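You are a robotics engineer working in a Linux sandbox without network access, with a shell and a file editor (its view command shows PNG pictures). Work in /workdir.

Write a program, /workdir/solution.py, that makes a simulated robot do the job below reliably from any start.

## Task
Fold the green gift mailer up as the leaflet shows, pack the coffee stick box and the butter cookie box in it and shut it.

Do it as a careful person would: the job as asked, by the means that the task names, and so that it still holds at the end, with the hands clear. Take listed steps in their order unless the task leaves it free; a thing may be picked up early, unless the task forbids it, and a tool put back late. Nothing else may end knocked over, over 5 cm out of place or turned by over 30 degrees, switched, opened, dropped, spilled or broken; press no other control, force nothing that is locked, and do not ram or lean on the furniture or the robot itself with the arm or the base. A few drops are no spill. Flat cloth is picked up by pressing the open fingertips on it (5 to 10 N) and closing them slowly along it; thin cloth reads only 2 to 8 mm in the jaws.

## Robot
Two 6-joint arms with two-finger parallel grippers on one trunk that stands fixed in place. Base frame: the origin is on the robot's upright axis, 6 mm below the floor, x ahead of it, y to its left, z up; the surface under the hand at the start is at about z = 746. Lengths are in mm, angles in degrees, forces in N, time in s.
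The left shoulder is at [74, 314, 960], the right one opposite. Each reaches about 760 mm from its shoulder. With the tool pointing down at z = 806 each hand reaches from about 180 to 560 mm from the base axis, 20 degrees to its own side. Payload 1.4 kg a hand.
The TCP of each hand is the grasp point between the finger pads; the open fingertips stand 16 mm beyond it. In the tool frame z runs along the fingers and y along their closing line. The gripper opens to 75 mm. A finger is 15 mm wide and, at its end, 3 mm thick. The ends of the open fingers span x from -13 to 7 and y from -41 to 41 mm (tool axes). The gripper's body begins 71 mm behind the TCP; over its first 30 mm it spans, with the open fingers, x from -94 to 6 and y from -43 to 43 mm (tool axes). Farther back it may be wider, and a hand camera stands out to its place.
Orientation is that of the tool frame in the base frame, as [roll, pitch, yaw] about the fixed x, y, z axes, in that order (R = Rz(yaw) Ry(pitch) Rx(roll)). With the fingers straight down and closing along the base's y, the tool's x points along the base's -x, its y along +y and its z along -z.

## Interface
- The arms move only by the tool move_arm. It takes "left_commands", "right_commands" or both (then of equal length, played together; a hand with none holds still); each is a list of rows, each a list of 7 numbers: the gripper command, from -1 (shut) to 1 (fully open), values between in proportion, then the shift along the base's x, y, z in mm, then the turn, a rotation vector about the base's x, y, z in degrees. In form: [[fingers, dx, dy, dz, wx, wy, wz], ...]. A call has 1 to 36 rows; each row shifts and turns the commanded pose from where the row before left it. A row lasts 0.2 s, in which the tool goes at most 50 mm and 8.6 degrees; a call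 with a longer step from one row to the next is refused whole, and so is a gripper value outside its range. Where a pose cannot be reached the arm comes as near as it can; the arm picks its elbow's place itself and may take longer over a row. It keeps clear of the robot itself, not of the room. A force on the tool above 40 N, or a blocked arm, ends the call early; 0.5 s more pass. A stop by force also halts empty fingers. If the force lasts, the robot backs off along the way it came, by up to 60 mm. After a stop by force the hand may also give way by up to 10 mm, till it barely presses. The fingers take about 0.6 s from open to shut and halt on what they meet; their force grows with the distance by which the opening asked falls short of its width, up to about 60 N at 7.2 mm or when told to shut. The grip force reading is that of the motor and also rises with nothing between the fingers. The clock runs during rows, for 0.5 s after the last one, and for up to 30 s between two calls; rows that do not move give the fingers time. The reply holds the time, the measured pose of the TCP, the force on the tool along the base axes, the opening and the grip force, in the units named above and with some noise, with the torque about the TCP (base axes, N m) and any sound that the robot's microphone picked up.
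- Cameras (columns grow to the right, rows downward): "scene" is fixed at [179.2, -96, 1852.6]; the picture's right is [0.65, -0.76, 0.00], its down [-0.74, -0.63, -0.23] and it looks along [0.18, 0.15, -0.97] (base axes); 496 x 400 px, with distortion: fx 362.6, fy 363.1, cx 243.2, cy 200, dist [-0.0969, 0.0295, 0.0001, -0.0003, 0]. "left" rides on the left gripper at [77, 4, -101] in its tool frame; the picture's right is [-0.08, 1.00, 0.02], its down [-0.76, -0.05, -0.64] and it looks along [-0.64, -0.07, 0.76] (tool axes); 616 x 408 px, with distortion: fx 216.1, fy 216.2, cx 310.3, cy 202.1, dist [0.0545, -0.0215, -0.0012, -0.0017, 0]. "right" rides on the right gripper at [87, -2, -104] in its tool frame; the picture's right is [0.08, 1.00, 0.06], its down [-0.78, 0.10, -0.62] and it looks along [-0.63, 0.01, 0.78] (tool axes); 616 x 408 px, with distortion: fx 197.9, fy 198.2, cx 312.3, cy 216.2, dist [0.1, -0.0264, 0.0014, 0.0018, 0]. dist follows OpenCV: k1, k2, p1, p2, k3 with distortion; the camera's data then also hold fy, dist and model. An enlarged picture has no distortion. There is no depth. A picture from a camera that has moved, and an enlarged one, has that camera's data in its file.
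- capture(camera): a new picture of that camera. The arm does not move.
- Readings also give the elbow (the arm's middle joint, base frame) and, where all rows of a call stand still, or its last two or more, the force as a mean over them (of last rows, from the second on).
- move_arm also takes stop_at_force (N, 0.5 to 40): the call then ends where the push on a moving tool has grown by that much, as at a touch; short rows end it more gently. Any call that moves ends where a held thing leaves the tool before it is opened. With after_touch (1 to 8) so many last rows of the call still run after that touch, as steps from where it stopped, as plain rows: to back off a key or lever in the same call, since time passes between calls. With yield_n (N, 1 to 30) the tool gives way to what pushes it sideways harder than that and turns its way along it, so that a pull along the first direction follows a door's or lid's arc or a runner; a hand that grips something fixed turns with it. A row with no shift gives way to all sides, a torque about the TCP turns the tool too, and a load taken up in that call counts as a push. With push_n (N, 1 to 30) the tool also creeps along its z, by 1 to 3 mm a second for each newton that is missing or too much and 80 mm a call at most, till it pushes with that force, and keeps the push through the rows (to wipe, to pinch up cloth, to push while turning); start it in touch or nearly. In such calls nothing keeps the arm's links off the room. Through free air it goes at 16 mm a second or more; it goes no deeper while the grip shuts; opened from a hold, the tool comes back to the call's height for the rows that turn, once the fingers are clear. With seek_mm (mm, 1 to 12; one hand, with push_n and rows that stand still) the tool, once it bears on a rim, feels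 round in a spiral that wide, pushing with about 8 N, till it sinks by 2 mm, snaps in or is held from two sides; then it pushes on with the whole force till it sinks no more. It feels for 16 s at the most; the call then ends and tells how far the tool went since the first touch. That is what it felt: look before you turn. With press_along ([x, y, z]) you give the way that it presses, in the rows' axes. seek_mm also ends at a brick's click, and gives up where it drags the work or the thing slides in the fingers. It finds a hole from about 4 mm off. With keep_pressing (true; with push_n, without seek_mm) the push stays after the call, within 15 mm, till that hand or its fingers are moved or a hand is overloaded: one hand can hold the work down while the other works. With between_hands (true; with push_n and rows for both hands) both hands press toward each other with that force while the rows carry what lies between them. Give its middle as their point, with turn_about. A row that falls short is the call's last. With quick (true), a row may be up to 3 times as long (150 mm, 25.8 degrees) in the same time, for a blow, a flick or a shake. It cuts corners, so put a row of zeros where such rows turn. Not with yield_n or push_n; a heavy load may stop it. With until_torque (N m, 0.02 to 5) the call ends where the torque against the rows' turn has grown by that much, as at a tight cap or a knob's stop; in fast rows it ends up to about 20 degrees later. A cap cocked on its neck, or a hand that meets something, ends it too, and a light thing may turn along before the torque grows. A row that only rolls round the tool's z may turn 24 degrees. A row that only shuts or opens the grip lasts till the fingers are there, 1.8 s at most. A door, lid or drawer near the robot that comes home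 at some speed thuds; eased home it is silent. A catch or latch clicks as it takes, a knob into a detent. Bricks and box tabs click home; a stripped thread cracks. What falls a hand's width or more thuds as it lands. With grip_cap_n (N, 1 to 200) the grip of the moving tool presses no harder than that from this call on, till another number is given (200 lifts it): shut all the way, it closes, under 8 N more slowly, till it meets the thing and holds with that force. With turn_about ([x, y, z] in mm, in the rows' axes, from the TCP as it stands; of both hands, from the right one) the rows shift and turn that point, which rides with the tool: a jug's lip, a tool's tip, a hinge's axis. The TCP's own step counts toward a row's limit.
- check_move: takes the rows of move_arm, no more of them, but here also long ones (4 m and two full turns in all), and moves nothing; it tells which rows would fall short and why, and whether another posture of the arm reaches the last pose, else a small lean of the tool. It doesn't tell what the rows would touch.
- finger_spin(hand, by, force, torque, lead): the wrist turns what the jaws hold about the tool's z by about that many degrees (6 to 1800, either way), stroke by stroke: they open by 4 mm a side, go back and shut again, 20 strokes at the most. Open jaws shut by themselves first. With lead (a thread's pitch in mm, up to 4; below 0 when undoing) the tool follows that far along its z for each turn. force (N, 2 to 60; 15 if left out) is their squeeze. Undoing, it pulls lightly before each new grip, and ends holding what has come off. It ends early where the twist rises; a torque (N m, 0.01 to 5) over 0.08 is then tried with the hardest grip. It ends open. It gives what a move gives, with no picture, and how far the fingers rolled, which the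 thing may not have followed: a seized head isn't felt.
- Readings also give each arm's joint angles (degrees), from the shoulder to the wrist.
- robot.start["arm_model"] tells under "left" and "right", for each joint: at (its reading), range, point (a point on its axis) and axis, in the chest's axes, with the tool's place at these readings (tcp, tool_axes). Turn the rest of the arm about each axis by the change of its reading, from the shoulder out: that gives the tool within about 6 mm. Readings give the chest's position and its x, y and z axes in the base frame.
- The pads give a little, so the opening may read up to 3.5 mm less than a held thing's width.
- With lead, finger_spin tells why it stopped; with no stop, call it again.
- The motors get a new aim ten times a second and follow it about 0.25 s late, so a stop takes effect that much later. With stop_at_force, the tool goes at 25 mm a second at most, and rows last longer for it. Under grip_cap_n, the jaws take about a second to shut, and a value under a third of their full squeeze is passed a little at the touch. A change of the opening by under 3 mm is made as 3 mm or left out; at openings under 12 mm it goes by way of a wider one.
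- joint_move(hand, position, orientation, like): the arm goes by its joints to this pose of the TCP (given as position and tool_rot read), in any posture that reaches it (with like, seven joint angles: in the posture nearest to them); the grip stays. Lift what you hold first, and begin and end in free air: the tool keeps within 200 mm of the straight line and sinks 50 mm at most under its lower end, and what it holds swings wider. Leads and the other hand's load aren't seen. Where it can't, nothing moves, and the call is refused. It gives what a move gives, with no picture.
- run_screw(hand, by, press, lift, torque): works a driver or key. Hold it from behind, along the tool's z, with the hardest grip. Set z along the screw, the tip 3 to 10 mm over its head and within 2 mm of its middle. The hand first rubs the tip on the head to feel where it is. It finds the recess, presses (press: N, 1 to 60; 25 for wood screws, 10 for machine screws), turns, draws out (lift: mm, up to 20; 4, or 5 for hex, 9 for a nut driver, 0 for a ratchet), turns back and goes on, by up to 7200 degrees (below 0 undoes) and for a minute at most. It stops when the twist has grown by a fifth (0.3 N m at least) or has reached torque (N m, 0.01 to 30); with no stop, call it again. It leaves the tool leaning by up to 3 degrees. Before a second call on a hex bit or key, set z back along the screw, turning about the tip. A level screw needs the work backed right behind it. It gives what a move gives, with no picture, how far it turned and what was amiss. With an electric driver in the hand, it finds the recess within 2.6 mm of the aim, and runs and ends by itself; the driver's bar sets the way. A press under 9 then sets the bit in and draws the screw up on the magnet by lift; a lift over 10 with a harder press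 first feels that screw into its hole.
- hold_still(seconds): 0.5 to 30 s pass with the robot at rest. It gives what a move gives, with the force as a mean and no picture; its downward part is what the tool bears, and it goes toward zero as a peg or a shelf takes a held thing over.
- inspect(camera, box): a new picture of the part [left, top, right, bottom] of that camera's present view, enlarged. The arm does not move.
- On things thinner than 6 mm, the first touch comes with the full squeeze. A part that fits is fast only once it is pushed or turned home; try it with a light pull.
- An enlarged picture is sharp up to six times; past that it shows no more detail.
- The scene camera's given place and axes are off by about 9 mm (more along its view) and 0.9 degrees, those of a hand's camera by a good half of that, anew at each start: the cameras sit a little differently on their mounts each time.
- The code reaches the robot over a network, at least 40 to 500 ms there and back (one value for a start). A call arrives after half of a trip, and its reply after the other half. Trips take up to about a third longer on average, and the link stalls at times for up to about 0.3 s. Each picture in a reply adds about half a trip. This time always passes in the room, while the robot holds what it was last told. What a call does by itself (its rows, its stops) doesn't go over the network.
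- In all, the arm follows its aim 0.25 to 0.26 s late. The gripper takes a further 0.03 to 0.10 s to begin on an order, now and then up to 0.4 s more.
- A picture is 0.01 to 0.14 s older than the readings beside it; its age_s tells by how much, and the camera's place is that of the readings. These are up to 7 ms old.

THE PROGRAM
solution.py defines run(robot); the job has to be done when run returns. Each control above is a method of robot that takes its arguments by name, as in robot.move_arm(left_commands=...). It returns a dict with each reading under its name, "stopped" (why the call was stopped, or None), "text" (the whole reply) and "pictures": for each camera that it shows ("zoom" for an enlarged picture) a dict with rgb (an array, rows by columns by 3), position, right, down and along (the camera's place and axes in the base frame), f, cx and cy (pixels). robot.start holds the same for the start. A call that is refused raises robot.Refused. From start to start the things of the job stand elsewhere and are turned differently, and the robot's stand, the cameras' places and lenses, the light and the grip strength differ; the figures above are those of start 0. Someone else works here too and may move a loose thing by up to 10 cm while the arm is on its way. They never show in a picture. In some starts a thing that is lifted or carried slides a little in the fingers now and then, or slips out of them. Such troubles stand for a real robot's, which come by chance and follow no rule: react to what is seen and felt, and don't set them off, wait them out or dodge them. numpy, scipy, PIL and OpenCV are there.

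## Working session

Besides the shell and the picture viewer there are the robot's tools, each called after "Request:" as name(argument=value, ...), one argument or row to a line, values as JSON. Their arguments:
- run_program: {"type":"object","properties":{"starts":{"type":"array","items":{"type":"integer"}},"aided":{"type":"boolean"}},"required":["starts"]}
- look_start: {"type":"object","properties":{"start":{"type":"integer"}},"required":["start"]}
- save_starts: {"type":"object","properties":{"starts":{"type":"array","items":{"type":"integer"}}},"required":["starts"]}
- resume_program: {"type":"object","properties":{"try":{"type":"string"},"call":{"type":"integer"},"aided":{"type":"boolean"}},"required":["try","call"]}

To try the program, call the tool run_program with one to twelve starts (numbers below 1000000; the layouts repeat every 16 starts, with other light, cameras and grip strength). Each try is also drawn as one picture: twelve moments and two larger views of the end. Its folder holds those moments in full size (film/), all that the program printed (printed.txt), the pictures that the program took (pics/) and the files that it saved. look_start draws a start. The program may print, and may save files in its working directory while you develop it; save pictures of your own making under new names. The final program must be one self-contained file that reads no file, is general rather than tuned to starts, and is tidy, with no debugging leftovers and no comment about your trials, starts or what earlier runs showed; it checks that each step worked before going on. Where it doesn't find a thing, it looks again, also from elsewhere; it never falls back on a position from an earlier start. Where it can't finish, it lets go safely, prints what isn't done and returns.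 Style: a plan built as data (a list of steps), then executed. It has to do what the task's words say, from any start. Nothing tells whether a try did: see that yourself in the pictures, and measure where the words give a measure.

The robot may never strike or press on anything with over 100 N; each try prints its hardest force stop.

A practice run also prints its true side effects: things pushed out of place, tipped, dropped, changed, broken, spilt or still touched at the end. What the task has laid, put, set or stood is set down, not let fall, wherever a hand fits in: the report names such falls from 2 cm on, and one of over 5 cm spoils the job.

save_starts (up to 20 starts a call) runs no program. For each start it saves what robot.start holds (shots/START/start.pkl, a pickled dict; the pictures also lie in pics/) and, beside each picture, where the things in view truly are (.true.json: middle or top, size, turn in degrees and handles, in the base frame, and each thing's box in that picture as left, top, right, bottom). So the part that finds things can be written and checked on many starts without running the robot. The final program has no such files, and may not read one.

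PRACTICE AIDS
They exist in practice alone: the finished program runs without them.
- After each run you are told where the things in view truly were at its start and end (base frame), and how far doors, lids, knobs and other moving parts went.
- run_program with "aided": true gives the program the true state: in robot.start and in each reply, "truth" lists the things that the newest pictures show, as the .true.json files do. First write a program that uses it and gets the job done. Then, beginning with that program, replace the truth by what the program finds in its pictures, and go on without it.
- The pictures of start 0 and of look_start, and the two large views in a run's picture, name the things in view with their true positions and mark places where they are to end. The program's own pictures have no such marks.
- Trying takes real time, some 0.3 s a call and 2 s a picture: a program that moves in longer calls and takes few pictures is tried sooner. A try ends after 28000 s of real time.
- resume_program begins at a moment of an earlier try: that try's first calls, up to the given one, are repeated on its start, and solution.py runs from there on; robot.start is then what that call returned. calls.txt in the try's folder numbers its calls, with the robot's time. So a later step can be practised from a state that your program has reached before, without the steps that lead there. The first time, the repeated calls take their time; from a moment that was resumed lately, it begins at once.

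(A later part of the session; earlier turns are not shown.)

View /workdir/pics/all.png

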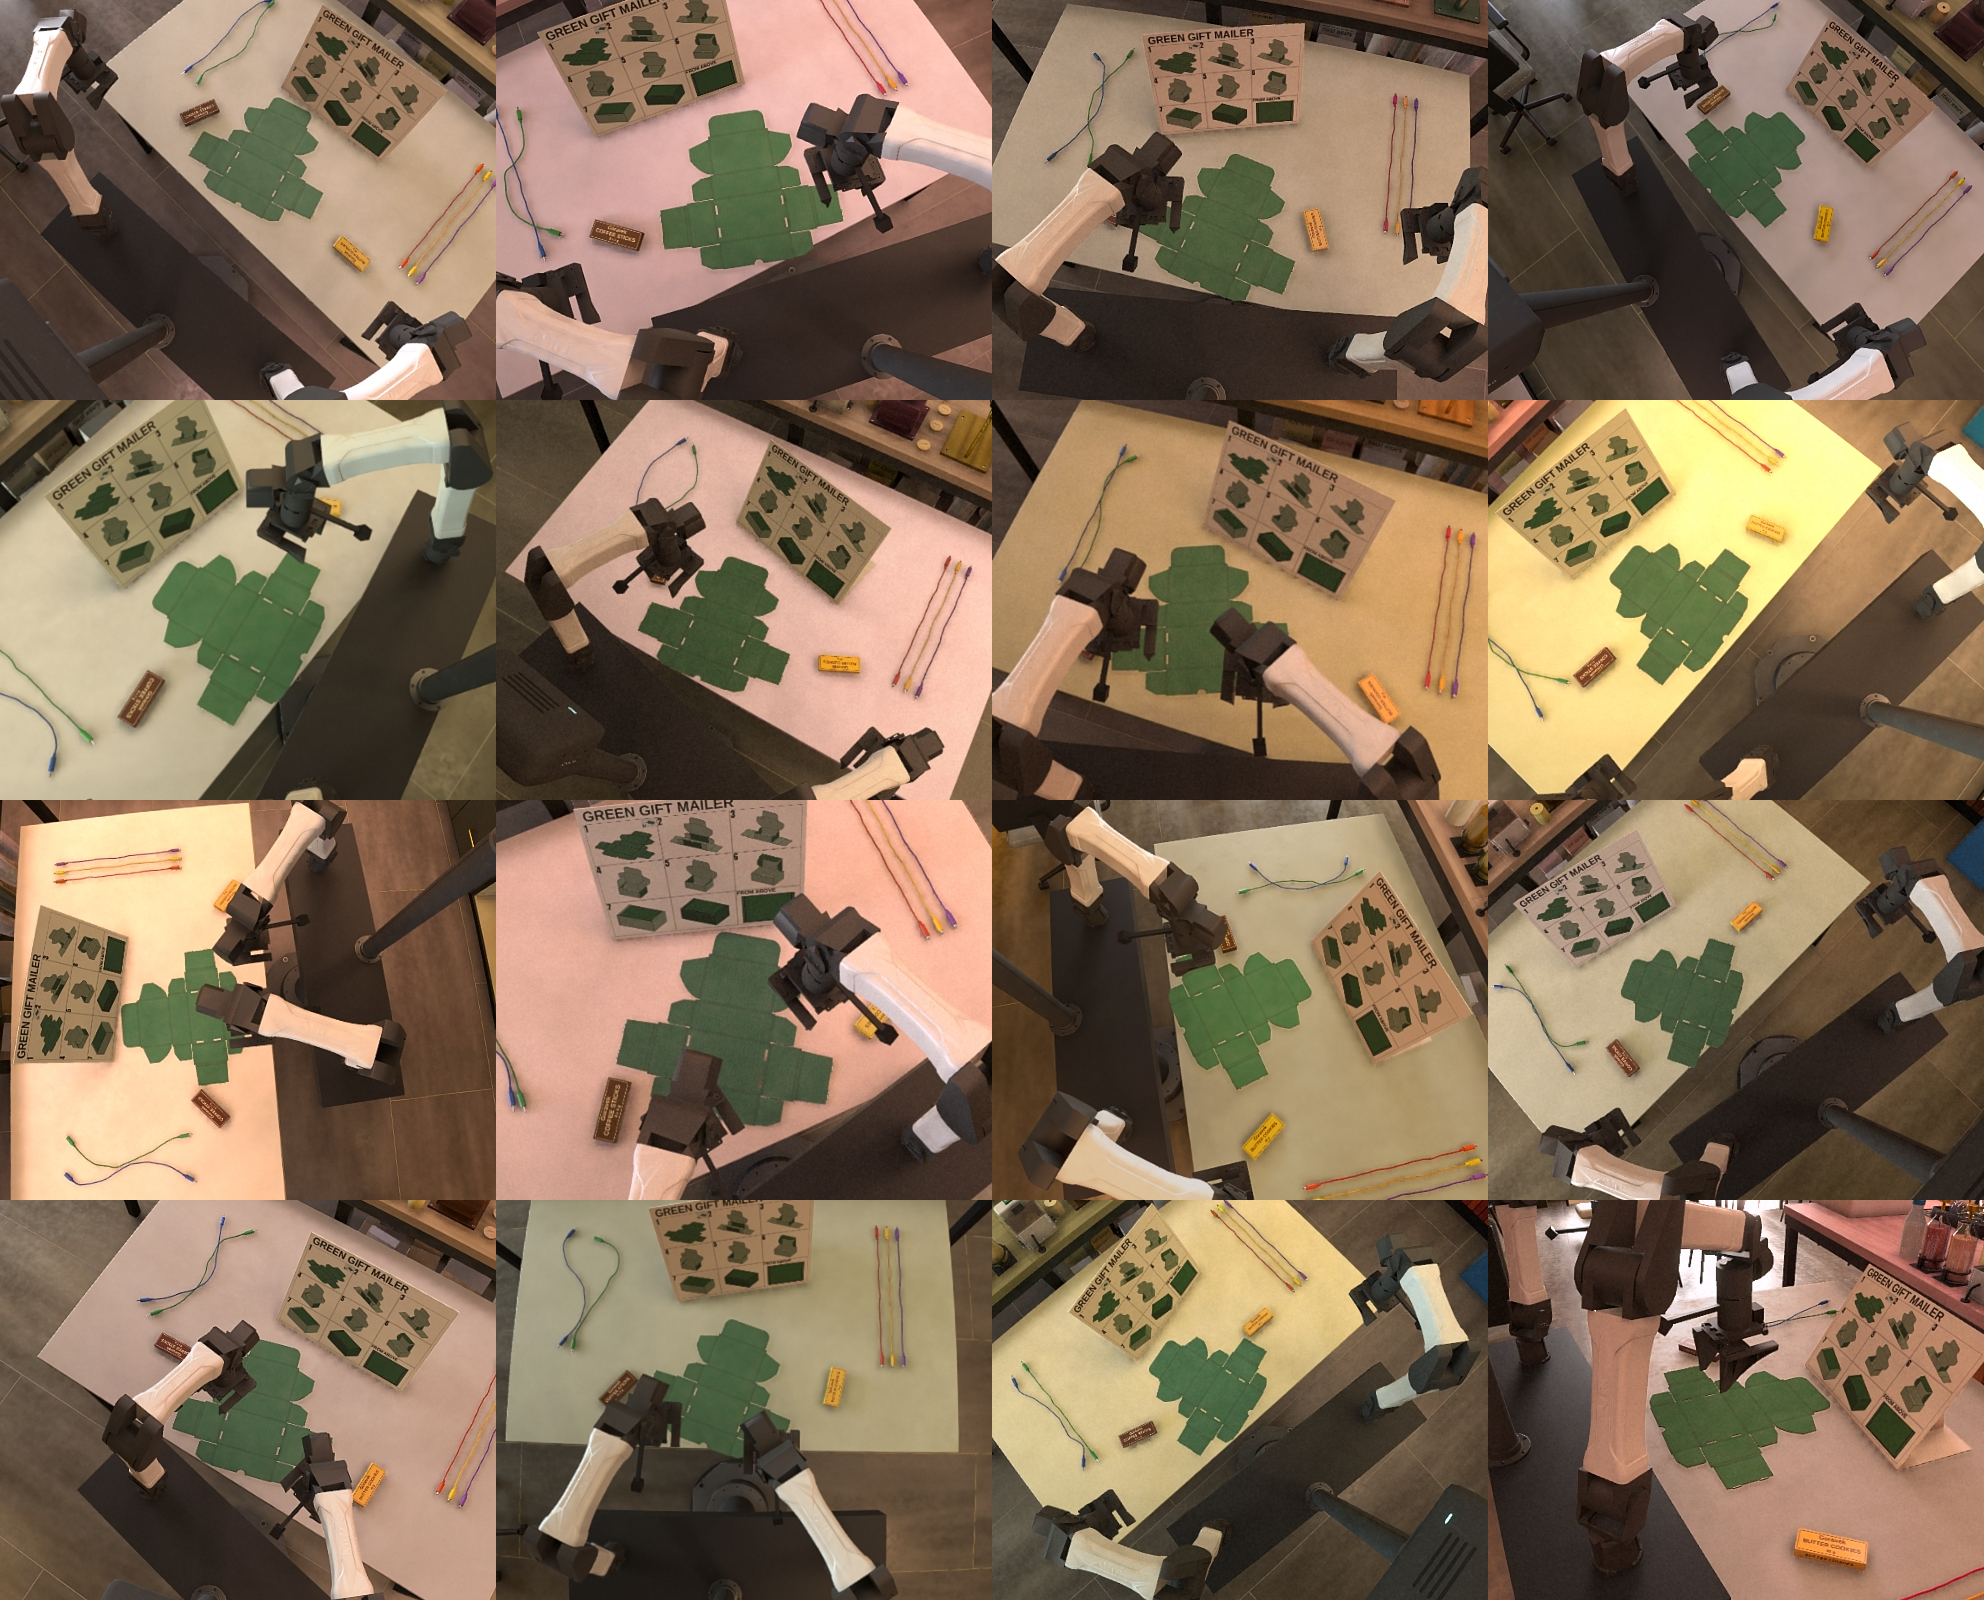

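```bash
cd /workdir; cat > solution.py <<'E'
import numpy as np
def run(robot):
    print(robot.start.get('truth'))
    print([m for m in dir(robot)])
    for box in ([320,60,496,260],[330,70,430,170],[400,80,496,190],[320,130,420,230],[370,160,470,260],[150,160,350,300],[150,160,260,240],[200,210,310,290],[250,160,350,240],[150,20,300,200]):
        r=robot.inspect(camera='scene',box=box)
        print(r['text'],{k:(v if k!='rgb' else v.shape) for k,v in r['pictures']['zoom'].items()})
E
python3 - <<'E'
import json,pickle
for s in range(16):
    T={}
    for c in ['scene','left','right']:
        for t in json.load(open(f'/workdir/shots/{s}/pics/000_{c}.true.json'))['things']:
            t.pop('box',None); T[t['name']]=t
    d=pickle.load(open(f'/workdir/shots/{s}/start.pkl','rb'))
    print(s,[ (T[n]['centre'],T[n]['yaw'],T[n]['size']) if n in T else None for n in ['green gift mailer','coffee stick box','butter cookie box']])
    print('     ',d['left_position'],d['left_tool_rot'],d['right_position'],d['right_tool_rot'],d['pictures']['scene']['position'],d['pictures']['scene']['f'],d['chest position'],d['arm_model']['left']['point'][0],d['arm_model']['right']['point'][0])
E
```

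```text
0 [([480.0, 100.0, 747.0], -78.0, [176.0, 108.0, 3.0]), ([521.0, 375.0, 755.0], 156.0, [125.0, 46.0, 19.0]), ([474.0, -286.0, 755.0], 88.0, [115.0, 44.0, 19.0])]
      [289.0, 566.5, 957.8] [179.2, -0.1, -179.8] [284.6, -428.9, 956.7] [-179.1, 0.1, 179.8] [ 179.2  -96.  1852.6] 362.6 [-0.0, 0.1, 960.1] [60.0, 300.0, -40.9] [60.0, -300.0, -40.9]
1 [([332.0, 165.0, 749.0], -98.0, [176.0, 108.0, 3.0]), ([378.0, 493.0, 757.0], -121.0, [125.0, 46.0, 19.0]), ([423.0, -135.0, 757.0], 26.0, [115.0, 44.0, 19.0])]
      [172.0, 534.7, 1014.6] [179.1, -0.3, -179.9] [271.9, -5.3, 958.5] [179.9, -0.4, -179.8] [ 138.   217.6 1741.9] 420.2 [-0.0, 0.1, 959.9] [60.0, 300.0, -40.9] [60.0, -300.0, -40.9]
2 [([324.0, 22.0, 738.0], -109.0, [176.0, 108.0, 3.0]), ([399.0, 351.0, 746.0], 67.0, [125.0, 46.0, 19.0]), ([390.0, -252.0, 746.0], 15.0, [115.0, 44.0, 19.0])]
      [301.1, 140.6, 999.0] [179.5, -1.0, -180.0] [276.3, -445.8, 990.3] [-179.1, -0.3, 179.9] [ 119.9  -60.2 1776.1] 390.7 [0.0, -0.0, 959.8] [60.0, 300.0, -40.9] [60.0, -300.0, -40.9]
3 [([380.0, 197.0, 740.0], -83.0, [176.0, 108.0, 3.0]), ([462.0, 466.0, 748.0], -170.0, [125.0, 46.0, 19.0]), ([526.0, -121.0, 748.0], 44.0, [115.0, 44.0, 19.0])]
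      [339.5, 425.4, 949.9] [179.6, 0.1, -179.8] [310.4, -369.8, 947.5] [-179.3, -0.3, 179.9] [ 225.6 -101.5 1768. ] 314.6 [-0.2, 0.0, 959.9] [60.0, 300.0, -40.9] [60.0, -300.0, -40.9]
4 [([328.0, 38.0, 740.0], -90.0, [176.0, 108.0, 3.0]), ([492.0, 309.0, 748.0], 90.0, [125.0, 46.0, 19.0]), ([367.0, -337.0, 748.0], 21.0, [115.0, 44.0, 19.0])]
      [317.2, 538.0, 952.1] [179.4, 0.2, -179.8] [308.2, -127.6, 952.1] [179.7, -0.2, 180.0] [ 192.9  289.9 1807.1] 461.6 [-0.3, 0.0, 960.0] [60.0, 300.0, -40.9] [60.0, -300.0, -40.9]
5 [([351.0, 111.0, 746.0], -69.0, [176.0, 108.0, 3.0]), ([424.0, 396.0, 754.0], 29.0, [125.0, 46.0, 19.0]), ([546.0, -198.0, 754.0], 129.0, [115.0, 44.0, 19.0])]
      [318.9, 231.1, 1021.8] [-179.7, -0.3, -180.0] [295.0, -406.7, 954.3] [-179.2, -0.3, 179.9] [  95.8 -250.4 2093.3] 487.9 [-0.0, 0.1, 960.0] [60.0, 300.0, -40.9] [60.0, -300.0, -40.9]
6 [([420.0, 94.0, 749.0], -83.0, [176.0, 108.0, 3.0]), ([431.0, 354.0, 757.0], 154.0, [125.0, 46.0, 19.0]), ([316.0, -341.0, 757.0], 35.0, [115.0, 44.0, 19.0])]
      [331.0, 208.8, 982.5] [179.9, -1.5, 179.9] [266.4, -49.8, 958.6] [-179.1, -0.7, -179.9] [ 124.6  -21.2 1833.9] 450.3 [-0.0, 0.1, 960.0] [60.0, 300.0, -40.9] [60.0, -300.0, -40.9]
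7 [([476.0, 193.0, 747.0], -77.0, [176.0, 108.0, 3.0]), ([549.0, 512.0, 755.0], 91.0, [125.0, 46.0, 19.0]), ([535.0, -144.0, 755.0], -154.0, [115.0, 44.0, 19.0])]
      [231.1, 609.5, 958.2] [179.0, -0.3, -179.8] [304.7, -382.5, 952.2] [-179.2, -0.5, 179.8] [ 301.   215.1 1906.4] 391.5 [0.1, -0.1, 959.9] [60.0, 300.0, -40.9] [60.0, -300.0, -40.9]
8 [([474.0, 123.0, 734.0], -90.0, [176.0, 108.0, 3.0]), ([491.0, 416.0, 742.0], -50.0, [125.0, 46.0, 19.0]), ([354.0, -275.0, 742.0], 48.0, [115.0, 44.0, 19.0])]
      [288.5, 169.4, 1010.3] [179.9, 0.2, 179.9] [271.5, -30.3, 943.3] [-179.7, 0.0, -179.8] [ 338.8  225.4 1785.5] 322.9 [-0.2, 0.2, 959.9] [60.0, 300.0, -40.9] [60.0, -300.0, -40.9]
9 [([396.0, -95.0, 751.0], -136.0, [176.0, 108.0, 3.0]), ([444.0, 147.0, 759.0], -47.0, [125.0, 46.0, 19.0]), ([293.0, -418.0, 759.0], 104.0, [115.0, 44.0, 19.0])]
      [273.7, 11.8, 962.7] [-180.0, 0.4, 179.8] [338.3, -276.4, 961.6] [179.8, -0.1, -180.0] [ 262.6  -50.7 1803.2] 512.8 [0.1, -0.1, 960.1] [60.0, 300.0, -40.9] [60.0, -300.0, -40.9]
10 [([347.0, -35.0, 750.0], -77.0, [176.0, 108.0, 3.0]), ([418.0, 221.0, 758.0], 95.0, [125.0, 46.0, 19.0]), ([390.0, -391.0, 758.0], 34.0, [115.0, 44.0, 19.0])]
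      [270.0, 46.0, 961.0] [-180.0, 0.3, 179.8] [237.7, -493.7, 959.1] [-179.3, 0.0, 179.9] [ 331.6 -411.9 1729.9] 363.5 [0.1, -0.1, 960.0] [60.0, 300.0, -40.9] [60.0, -300.0, -40.9]
11 [([467.0, 121.0, 732.0], -53.0, [176.0, 108.0, 3.0]), ([461.0, 444.0, 740.0], 5.0, [125.0, 46.0, 19.0]), ([624.0, -179.0, 740.0], 99.0, [115.0, 44.0, 19.0])]
      [215.9, 510.7, 968.7] [179.2, -0.5, -180.0] [296.4, -410.0, 974.4] [-179.1, 0.1, 179.8] [ 251.   133.9 1866.5] 339.6 [0.0, -0.1, 959.9] [60.0, 300.0, -40.9] [60.0, -300.0, -40.9]
12 [([348.0, 222.0, 751.0], -63.0, [176.0, 108.0, 3.0]), ([382.0, 553.0, 759.0], 104.0, [125.0, 46.0, 19.0]), ([454.0, -106.0, 759.0], 8.0, [115.0, 44.0, 19.0])]
      [306.4, 322.9, 961.8] [179.6, 0.3, 179.5] [271.8, -0.1, 961.0] [180.0, -0.3, -179.7] [ 145.9   28.7 2106.9] 497.8 [-0.0, -0.0, 960.1] [60.0, 300.0, -40.9] [60.0, -300.0, -40.9]
13 [([454.0, 33.0, 734.0], -111.0, [176.0, 108.0, 3.0]), ([515.0, 337.0, 742.0], -44.0, [125.0, 46.0, 19.0]), ([521.0, -323.0, 742.0], -14.0, [115.0, 44.0, 19.0])]
      [364.5, 150.6, 943.9] [-179.8, -0.1, 179.9] [306.6, -124.1, 944.5] [-179.6, -1.0, -179.8] [ 401.6  -87.9 1792. ] 351.6 [0.1, 0.2, 960.1] [60.0, 300.0, -40.9] [60.0, -300.0, -40.9]
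14 [([403.0, 41.0, 750.0], -70.0, [176.0, 108.0, 3.0]), ([471.0, 357.0, 758.0], -102.0, [125.0, 46.0, 19.0]), ([540.0, -222.0, 758.0], -85.0, [115.0, 44.0, 19.0])]
      [242.8, 486.7, 1001.6] [178.9, 0.1, -179.9] [279.9, -438.7, 1005.4] [-179.1, 0.3, 179.8] [ 238.1  102.7 1854.5] 319.5 [-0.0, -0.1, 960.1] [60.0, 300.0, -40.9] [60.0, -300.0, -40.9]
15 [([372.0, 36.0, 750.0], -97.0, [176.0, 108.0, 3.0]), ([484.0, 309.0, 758.0], -63.0, [125.0, 46.0, 19.0]), ([377.0, -385.0, 758.0], -45.0, [115.0, 44.0, 19.0])]
      [260.0, 469.2, 959.7] [179.4, -0.5, -180.0] [315.2, -105.0, 960.0] [180.0, -0.6, -179.8] [   4.7 -696.5 1373.9] 469.5 [-0.0, 0.1, 960.1] [60.0, 300.0, -40.9] [60.0, -300.0, -40.9]
```

Request:
run_program(
  starts=[15],
  aided=true,
)

```text
start 15: the program ran to its end; ended at 1 s after 10 calls; force stops 0; side effects: none; picture: runs/002_start15/film.png
truly, at the start (base frame, mm): green gift mailer middle [372.0, 36.0, 750.0], turned -97.0 degrees; coffee stick box middle [484.0, 309.0, 758.0], turned -63.0 degrees; green gift mailer inside top [376.0, 35.0, 752.0], turned -97.0 degrees; butter cookie box middle [377.0, -385.0, 758.0], turned -45.0 degrees; green gift mailer right wall top middle [353.0, -118.0, 750.0], turned to 0.0 degrees (shut 90.0, open 0.0); green gift mailer right outer wall middle [357.0, -83.0, 750.0], turned to -0.0 degrees (shut 90.0, open 0.0); green gift mailer right front ear middle [275.0, -62.0, 750.0], turned to -0.0 degrees (shut 90.0, open 0.0); green gift mailer right inner wall middle [349.0, -152.0, 750.0], turned to 0.0 degrees (shut 90.0, open 0.0); green gift mailer right back ear middle [442.0, -83.0, 750.0], turned to 0.0 degrees (shut 90.0, open 0.0); green gift mailer front wall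 middle [287.0, 46.0, 750.0], turned to 0.0 degrees (shut 90.0, open 0.0); green gift mailer back wall middle [457.0, 25.0, 750.0], turned to -0.0 degrees (shut 90.0, open 0.0); green gift mailer right lid wing middle [528.0, -84.0, 750.0], turned to 0.0 degrees (shut 90.0, open 0.0); green gift mailer left front ear middle [302.0, 154.0, 750.0], turned to -0.0 degrees (shut 90.0, open 0.0); green gift mailer lid middle [540.0, 15.0, 750.0], turned to -0.0 degrees (shut 90.0, open 0.0); green gift mailer left outer wall middle [386.0, 155.0, 750.0], turned to -0.0 degrees (shut 90.0, open 0.0); green gift mailer left inner wall middle [395.0, 223.0, 750.0], turned to 0.0 degrees (shut 90.0, open 0.0)
truly, at the end (base frame, mm): green gift mailer middle [372.0, 36.0, 750.0], turned -97.0 degrees; coffee stick box middle [484.0, 309.0, 758.0], turned -63.0 degrees; green gift mailer inside top [376.0, 35.0, 752.0], turned -97.0 degrees; butter cookie box middle [377.0, -385.0, 758.0], turned -45.0 degrees; green gift mailer right wall top middle [353.0, -118.0, 750.0], turned to 0.0 degrees (shut 90.0, open 0.0); green gift mailer right outer wall middle [357.0, -83.0, 750.0], turned to -0.0 degrees (shut 90.0, open 0.0); green gift mailer right front ear middle [275.0, -62.0, 750.0], turned to -0.0 degrees (shut 90.0, open 0.0); green gift mailer right inner wall middle [349.0, -152.0, 750.0], turned to 0.0 degrees (shut 90.0, open 0.0); green gift mailer right back ear middle [442.0, -83.0, 750.0], turned to 0.0 degrees (shut 90.0, open 0.0); green gift mailer front wall middle [287.0, 46.0, 750.0], turned to 0.0 degrees (shut 90.0, open 0.0); green gift mailer back wall middle [457.0, 25.0, 750.0], turned to -0.0 degrees (shut 90.0, open 0.0); green gift mailer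 right lid wing middle [528.0, -84.0, 750.0], turned to 0.0 degrees (shut 90.0, open 0.0); green gift mailer left front ear middle [302.0, 154.0, 750.0], turned to -0.0 degrees (shut 90.0, open 0.0); green gift mailer lid middle [540.0, 15.0, 750.0], turned to -0.0 degrees (shut 90.0, open 0.0); green gift mailer left outer wall middle [386.0, 155.0, 750.0], turned to -0.0 degrees (shut 90.0, open 0.0); green gift mailer left inner wall middle [395.0, 223.0, 750.0], turned to 0.0 degrees (shut 90.0, open 0.0)
truly, parts that move: green gift mailer right wall top turns from 90 (shut) to 0 (open) degrees: 0 at the start, 0 to 0 on the way, 0 at the end; green gift mailer right outer wall turns from 90 (shut) to 0 (open) degrees: -0 at the start, -0 to -0 on the way, -0 at the end; green gift mailer right front ear turns from 90 (shut) to 0 (open) degrees: -0 at the start, -0 to -0 on the way, -0 at the end; green gift mailer right inner wall turns from 90 (shut) to 0 (open) degrees: 0 at the start, 0 to 0 on the way, 0 at the end; green gift mailer right back ear turns from 90 (shut) to 0 (open) degrees: 0 at the start, 0 to 0 on the way, 0 at the end; green gift mailer front wall turns from 90 (shut) to 0 (open) degrees: 0 at the start, 0 to 0 on the way, 0 at the end; green gift mailer back wall turns from 90 (shut) to 0 (open) degrees: -0 at the start, -0 to -0 on the way, -0 at the end; green gift mailer right lid wing turns from 90 (shut) to 0 (open) degrees: 0 at the start, 0 to 0 on the way, 0 at the end
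f': 1777.3, 'cx': -254.4, 'cy': 543.9, 'age_s': 0.087, 'rgb': (394, 496, 3)}
3.41 times; it has an f, cx and cy of its own {'position': array([   4.7, -696.5, 1373.9]), 'right': array([ 0.8622, -0.5066,  0.    ]), 'down': array([-0.3021, -0.5141, -0.8028]), 'along': array([ 0.4067,  0.6922, -0.5962]), 'f': 1603.3, 'cx': -447.9, 'cy': 461.2, 'age_s': 0.101, 'rgb': (394, 496, 3)}
3.87 times; it has an f, cx and cy of its own {'position': array([   4.7, -696.5, 1373.9]), 'right': array([ 0.8622, -0.5066,  0.    ]), 'down': array([-0.3021, -0.5141, -0.8028]), 'along': array([ 0.4067,  0.6922, -0.5962]), 'f': 1814.9, 'cx': -222.3, 'cy': 313.4, 'age_s': 0.101, 'rgb': (394, 496, 3)}
3.83 times; it has an f, cx and cy of its own {'position': array([   4.7, -696.5, 1373.9]), 'right': array([ 0.8622, -0.5066,  0.    ]), 'down': array([-0.3021, -0.5141, -0.8028]), 'along': array([ 0.4067,  0.6922, -0.5962]), 'f': 1800.5, 'cx': -416.8, 'cy': 195.3, 'age_s': 0.091, 'rgb': (394, 496, 3)}
2.46 times; it has an f, cx and cy of its own {'position': array([   4.7, -696.5, 1373.9]), 'right': array([ 0.8622, -0.5066,  0.    ]), 'down': array([-0.3021, -0.5141, -0.8028]), 'along': array([ 0.4067,  0.6922, -0.5962]), 'f': 1154.8, 'cx': 247.9, 'cy': 145.6, 'age_s': 0.092, 'rgb': (394, 496, 3)}
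4.48 times; it has an f, cx and cy of its own {'position': array([   4.7, -696.5, 1373.9]), 'right': array([ 0.8622, -0.5066,  0.    ]), 'down': array([-0.3021, -0.5141, -0.8028]), 'along': array([ 0.4067,  0.6922, -0.5962]), 'f': 2103.7, 'cx': 450.9, 'cy': 239.4, 'age_s': 0.092, 'rgb': (394, 496, 3)}
4.49 times; it has an f, cx and cy of its own {'position': array([   4.7, -696.5, 1373.9]), 'right': array([ 0.8622, -0.5066,  0.    ]), 'down': array([-0.3021, -0.5141, -0.8028]), 'along': array([ 0.4067,  0.6922, -0.5962]), 'f': 2107.1, 'cx': 225.3, 'cy': 13.3, 'age_s': 0.082, 'rgb': (394, 496, 3)}
4.89 times; it has an f, cx and cy of its own {'position': array([   4.7, -696.5, 1373.9]), 'right': array([ 0.8622, -0.5066,  0.    ]), 'down': array([-0.3021, -0.5141, -0.8028]), 'along': array([ 0.4067,  0.6922, -0.5962]), 'f': 2295.3, 'cx': 1.9, 'cy': 243.3, 'age_s': 0.083, 'rgb': (394, 496, 3)}
2.13 times; it has an f, cx and cy of its own {'position': array([   4.7, -696.5, 1373.9]), 'right': array([ 0.8622, -0.5066,  0.    ]), 'down': array([-0.3021, -0.5141, -0.8028]), 'along': array([ 0.4067,  0.6922, -0.5962]), 'f': 998.8, 'cx': 302.6, 'cy': 414.0, 'age_s': 0.096, 'rgb': (394, 496, 3)}
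```

```bash
cd /workdir; ls -R runs/002_start15; head -c 600 runs/002_start15/calls.txt; sed -n 2p runs/002_start15/printed.txt; cat > mont.py <<'E'
import sys
from PIL import Image
out=sys.argv[1]; n=int(sys.argv[2]); sc=float(sys.argv[3]); fs=sys.argv[4:]
ims=[Image.open(f).convert('RGB') for f in fs]
ims=[i.resize((int(i.width*sc),int(i.height*sc)),Image.LANCZOS) for i in ims]
w=max(i.width for i in ims);h=max(i.height for i in ims)
M=Image.new('RGB',(w*n,h*((len(ims)+n-1)//n)))
from PIL import ImageDraw
D=ImageDraw.Draw(M)
for i,im in enumerate(ims):
    M.paste(im,(i%n*w,i//n*h)); D.text((i%n*w+3,i//n*h+3),fs[i].split('/')[-1],fill=(0,255,255))
M.save(out)
E
python3 mont.py pics/m.png 2 1.8 $(ls runs/002_start15/pics/*.png | grep -v 000_ | sed -n 2,5p); python3 mont.py pics/m2.png 2 1.8 $(ls runs/002_start15/pics/*.png | grep -v 000_ | sed -n 7,10p)
```

```text
runs/002_start15:
calls.txt
film
film.png
pics
printed.txt
solution.py

runs/002_start15/film:
00_0s.png
01_0s.png
02_0s.png
03_0s.png
04_0s.png
05_0s.png
06_1s.png
07_1s.png
08_1s.png
09_1s.png
10_1s.png
11_1s.png

runs/002_start15/pics:
000_left.json
000_left.png
000_right.json
000_right.png
000_scene.json
000_scene.png
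001_zoom.json
001_zoom.png
002_zoom.json
002_zoom.png
003_zoom.json
003_zoom.png
004_zoom.json
004_zoom.png
005_zoom.json
005_zoom.png
006_zoom.json
006_zoom.png
007_zoom.json
007_zoom.png
008_zoom.json
008_zoom.png
009_zoom.json
009_zoom.png
010_zoom.json
010_zoom.png
1 0.1 s inspect
2 0.2 s inspect
3 0.2 s inspect
4 0.3 s inspect
5 0.4 s inspect
6 0.5 s inspect
7 0.6 s inspect
8 0.7 s inspect
9 0.8 s inspect
10 0.9 s inspect
['Refused', '__class__', '__copy__', '__deepcopy__', '__delattr__', '__dict__', '__dir__', '__doc__', '__eq__', '__firstlineno__', '__format__', '__ge__', '__getattr__', '__getattribute__', '__getstate__', '__gt__', '__hash__', '__init__', '__init_subclass__', '__le__', '__lt__', '__module__', '__ne__', '__new__', '__reduce__', '__reduce_ex__', '__repr__', '__setattr__', '__sizeof__', '__static_attributes__', '__str__', '__subclasshook__', '__weakref__', '_answer', '_n', 'start']
```

View /workdir/pics/m.png

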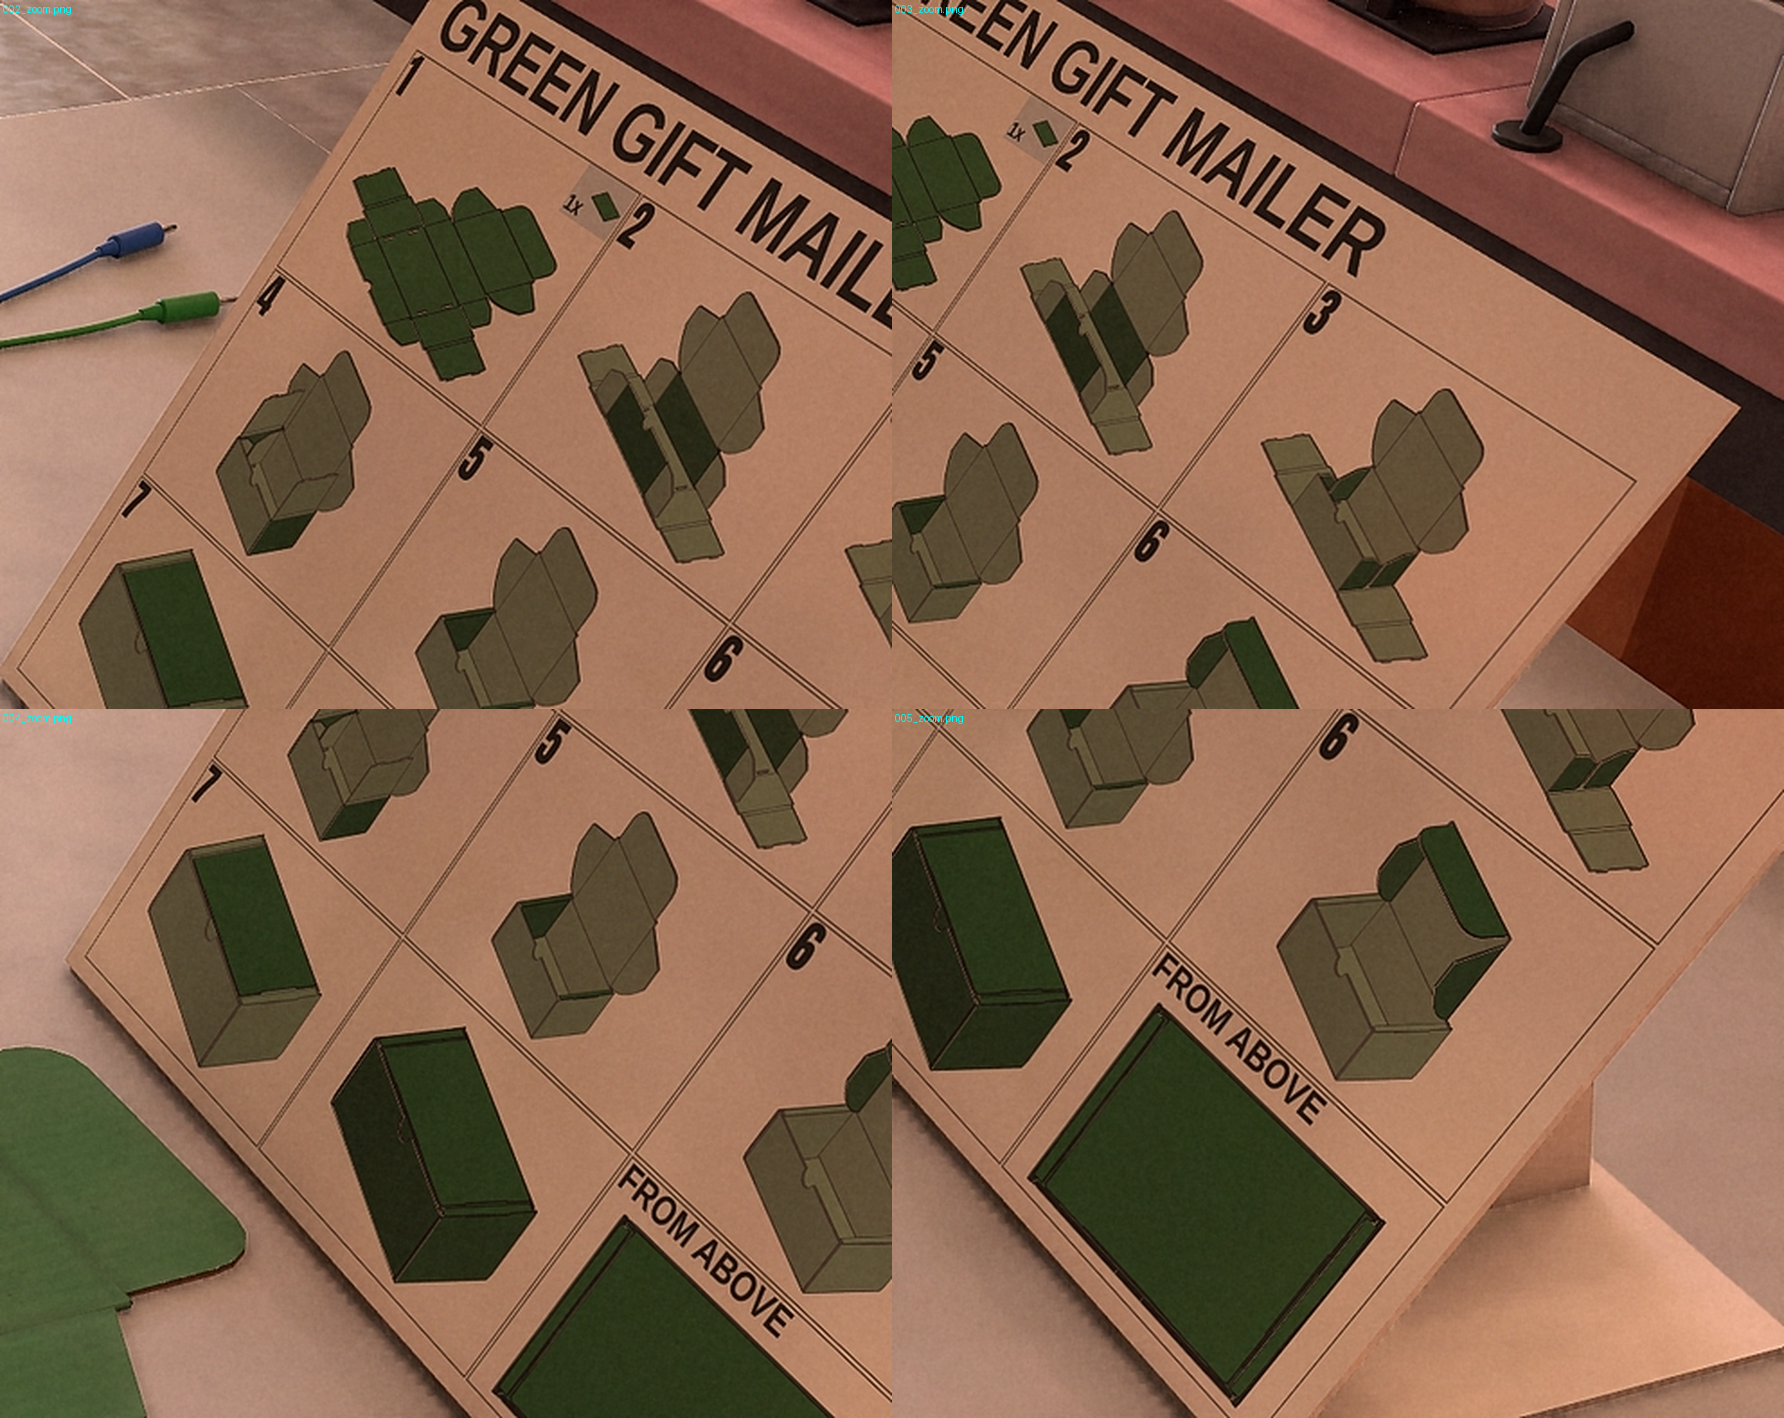

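View /workdir/pics/m2.png

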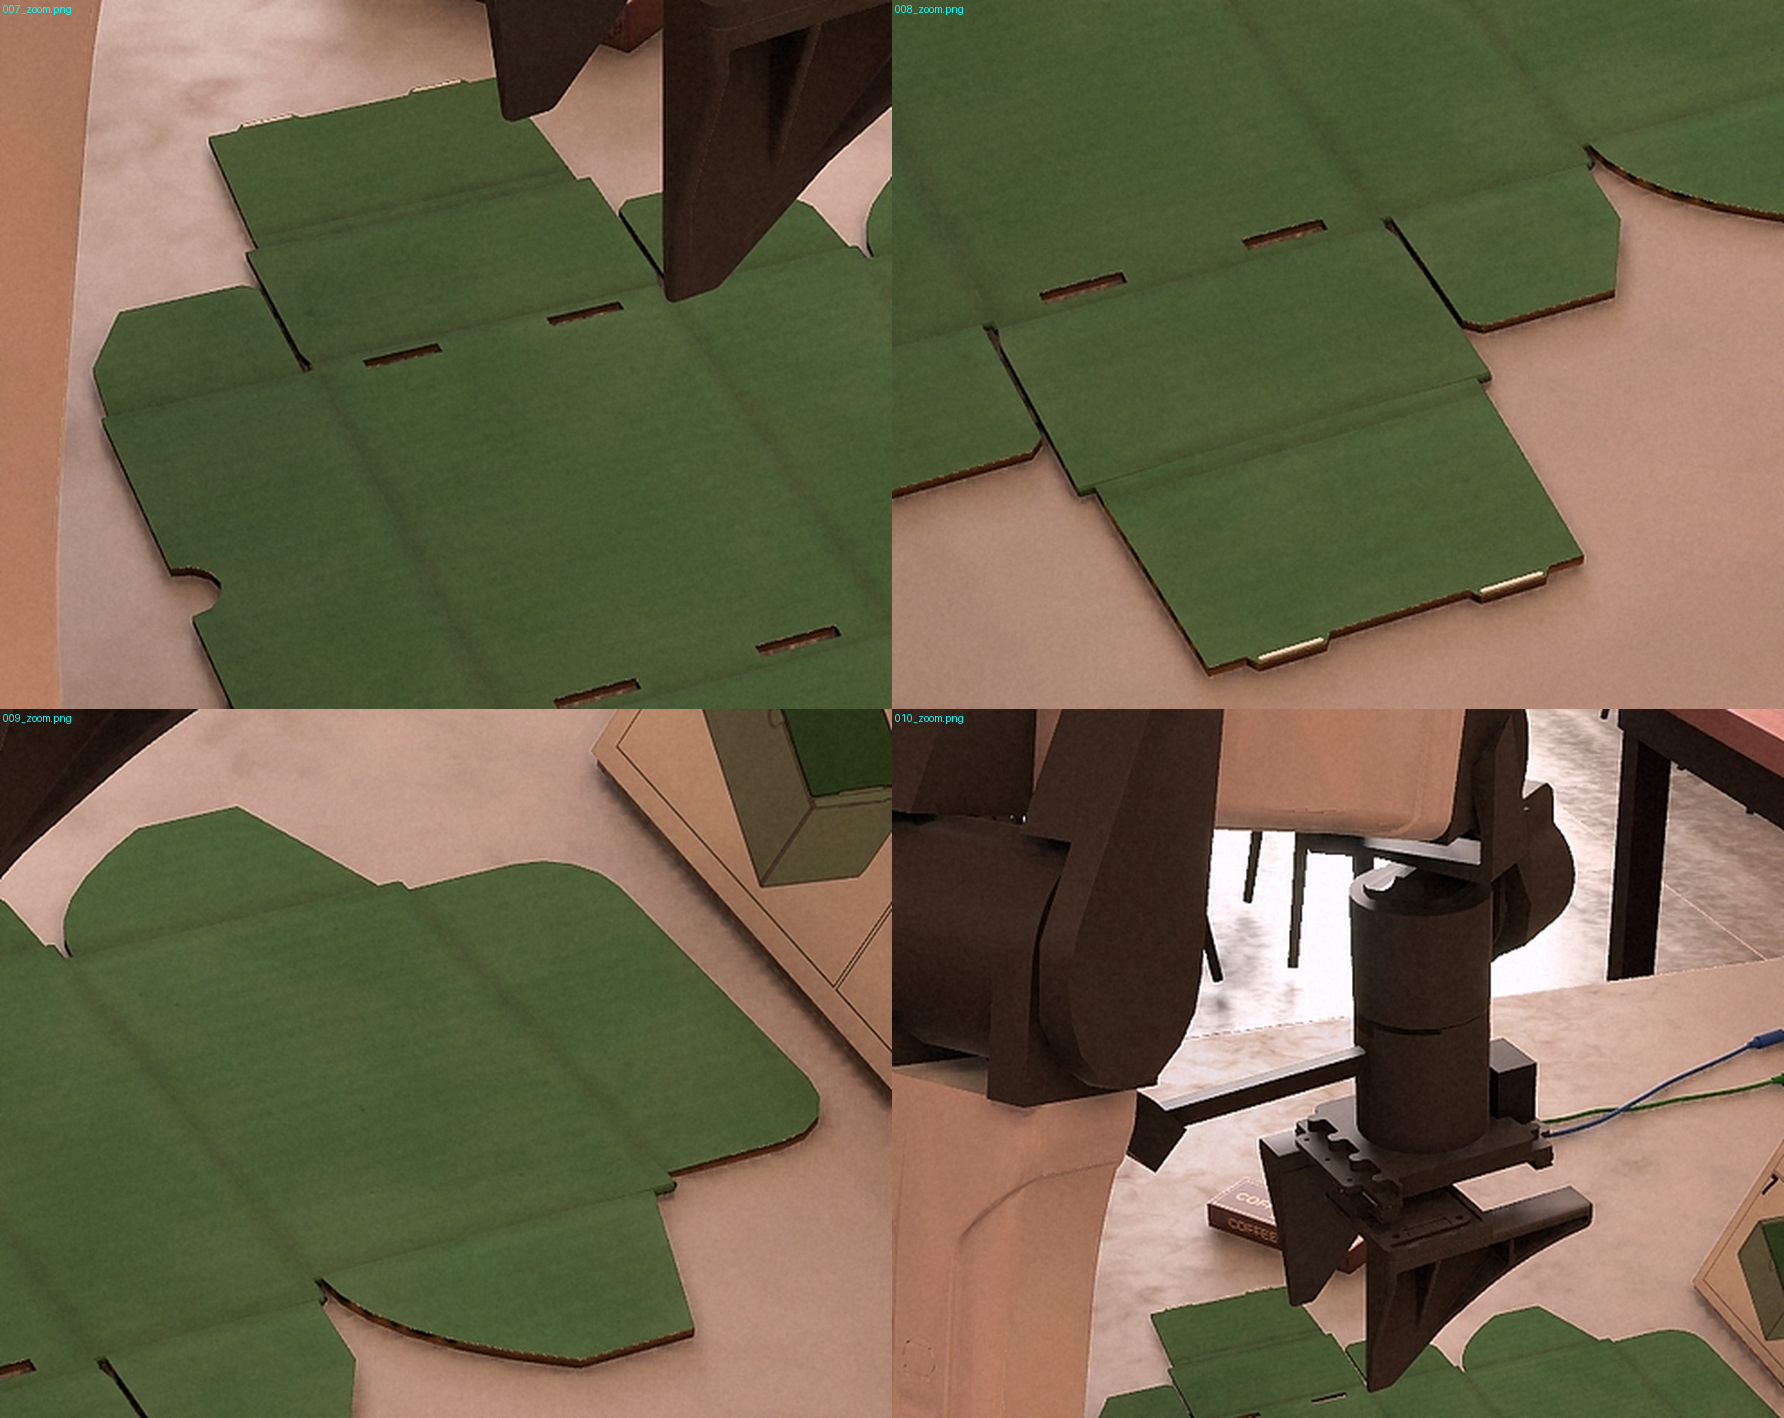

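View /workdir/runs/002_start15/film.png

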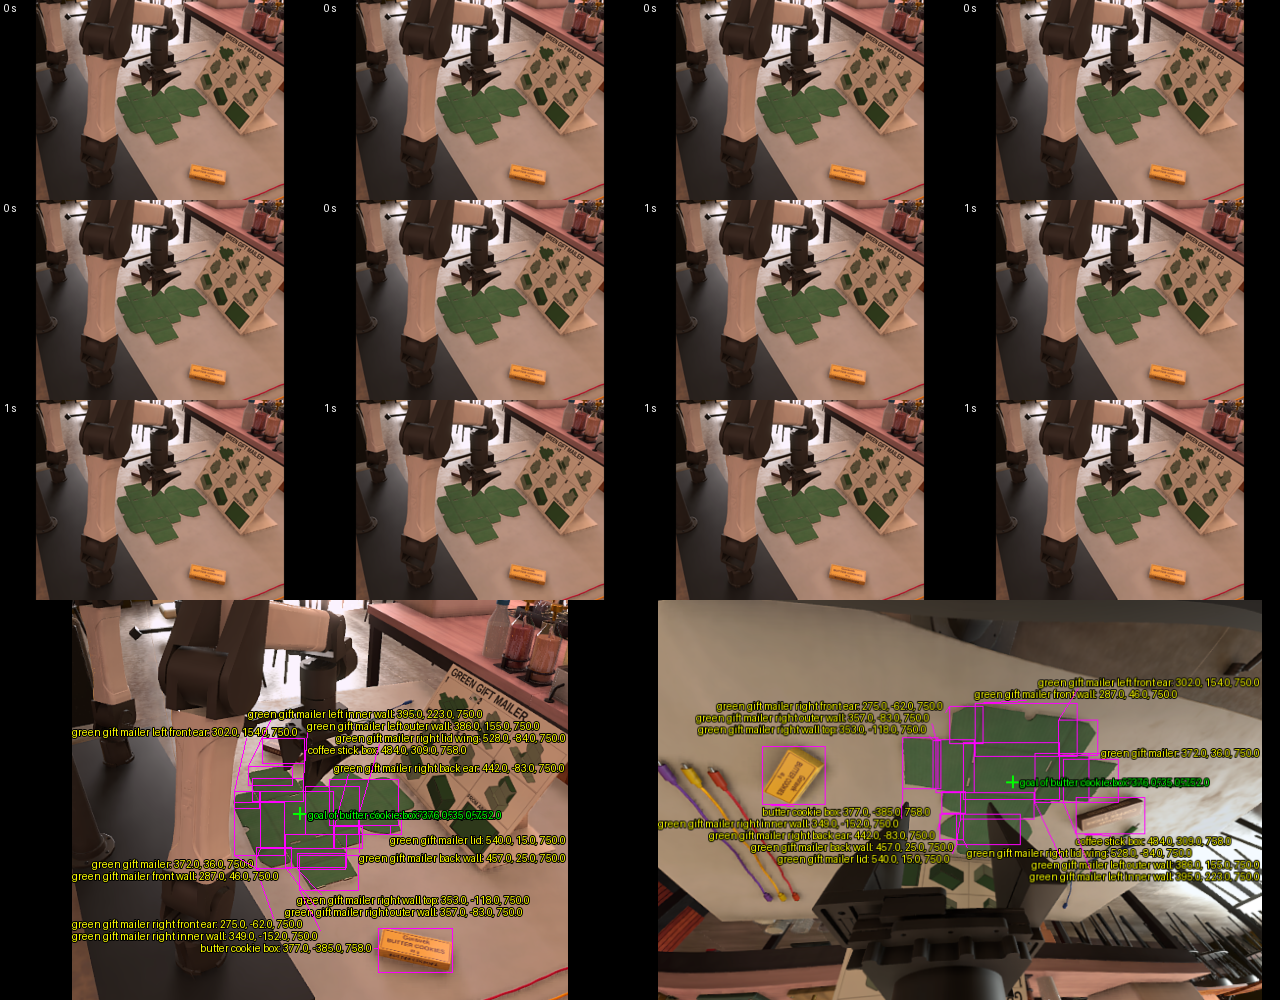

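```bash
cd /workdir; python3 -m pip list 2>/dev/null; which gcc g++ cc; cat > solution.py <<'E'
import numpy as np, time, pickle
def run(robot):
    t=time.time()
    r=robot.move_arm(right_commands=[[1,0,-40,0,0,0,0]]*6)
    print(r['text'],list(r['pictures']),list(r), time.time()-t)
    for k in range(3):
        r=robot.move_arm(right_commands=[[1,0,0,0,0,0,0]]*2)
        print(r['time'],r['right_position'],r['right_tool_rot'],r['right_contact_force'],time.time()-t)
    for d in [(1,0,0)]*6+[(-1,0,0)]*8+[(0,0,-1)]*8+[(0,0,1)]*12+[(0,1,0)]*8:
        r=robot.move_arm(right_commands=[[1,*d,0,0,0]])
        print(d,r['time'],r['right_position'],r['right_tool_rot'],r['right_contact_force'],r['right_joint angles'],round(time.time()-t,1))
    r=robot.check_move(right_commands=[[1,400,0,0,0,0,0]])
    print(r)
    r=robot.hold_still(seconds=10)
    print(r['text'],time.time()-t)
    r=robot.capture(camera='right')
    print(r['text'],list(r),time.time()-t)
E
```

```text
which: no gcc in (/usr/local/sbin:/usr/local/bin:/usr/sbin:/usr/bin:/sbin:/bin)
which: no g++ in (/usr/local/sbin:/usr/local/bin:/usr/sbin:/usr/bin:/sbin:/bin)
which: no cc in (/usr/local/sbin:/usr/local/bin:/usr/sbin:/usr/bin:/sbin:/bin)
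```

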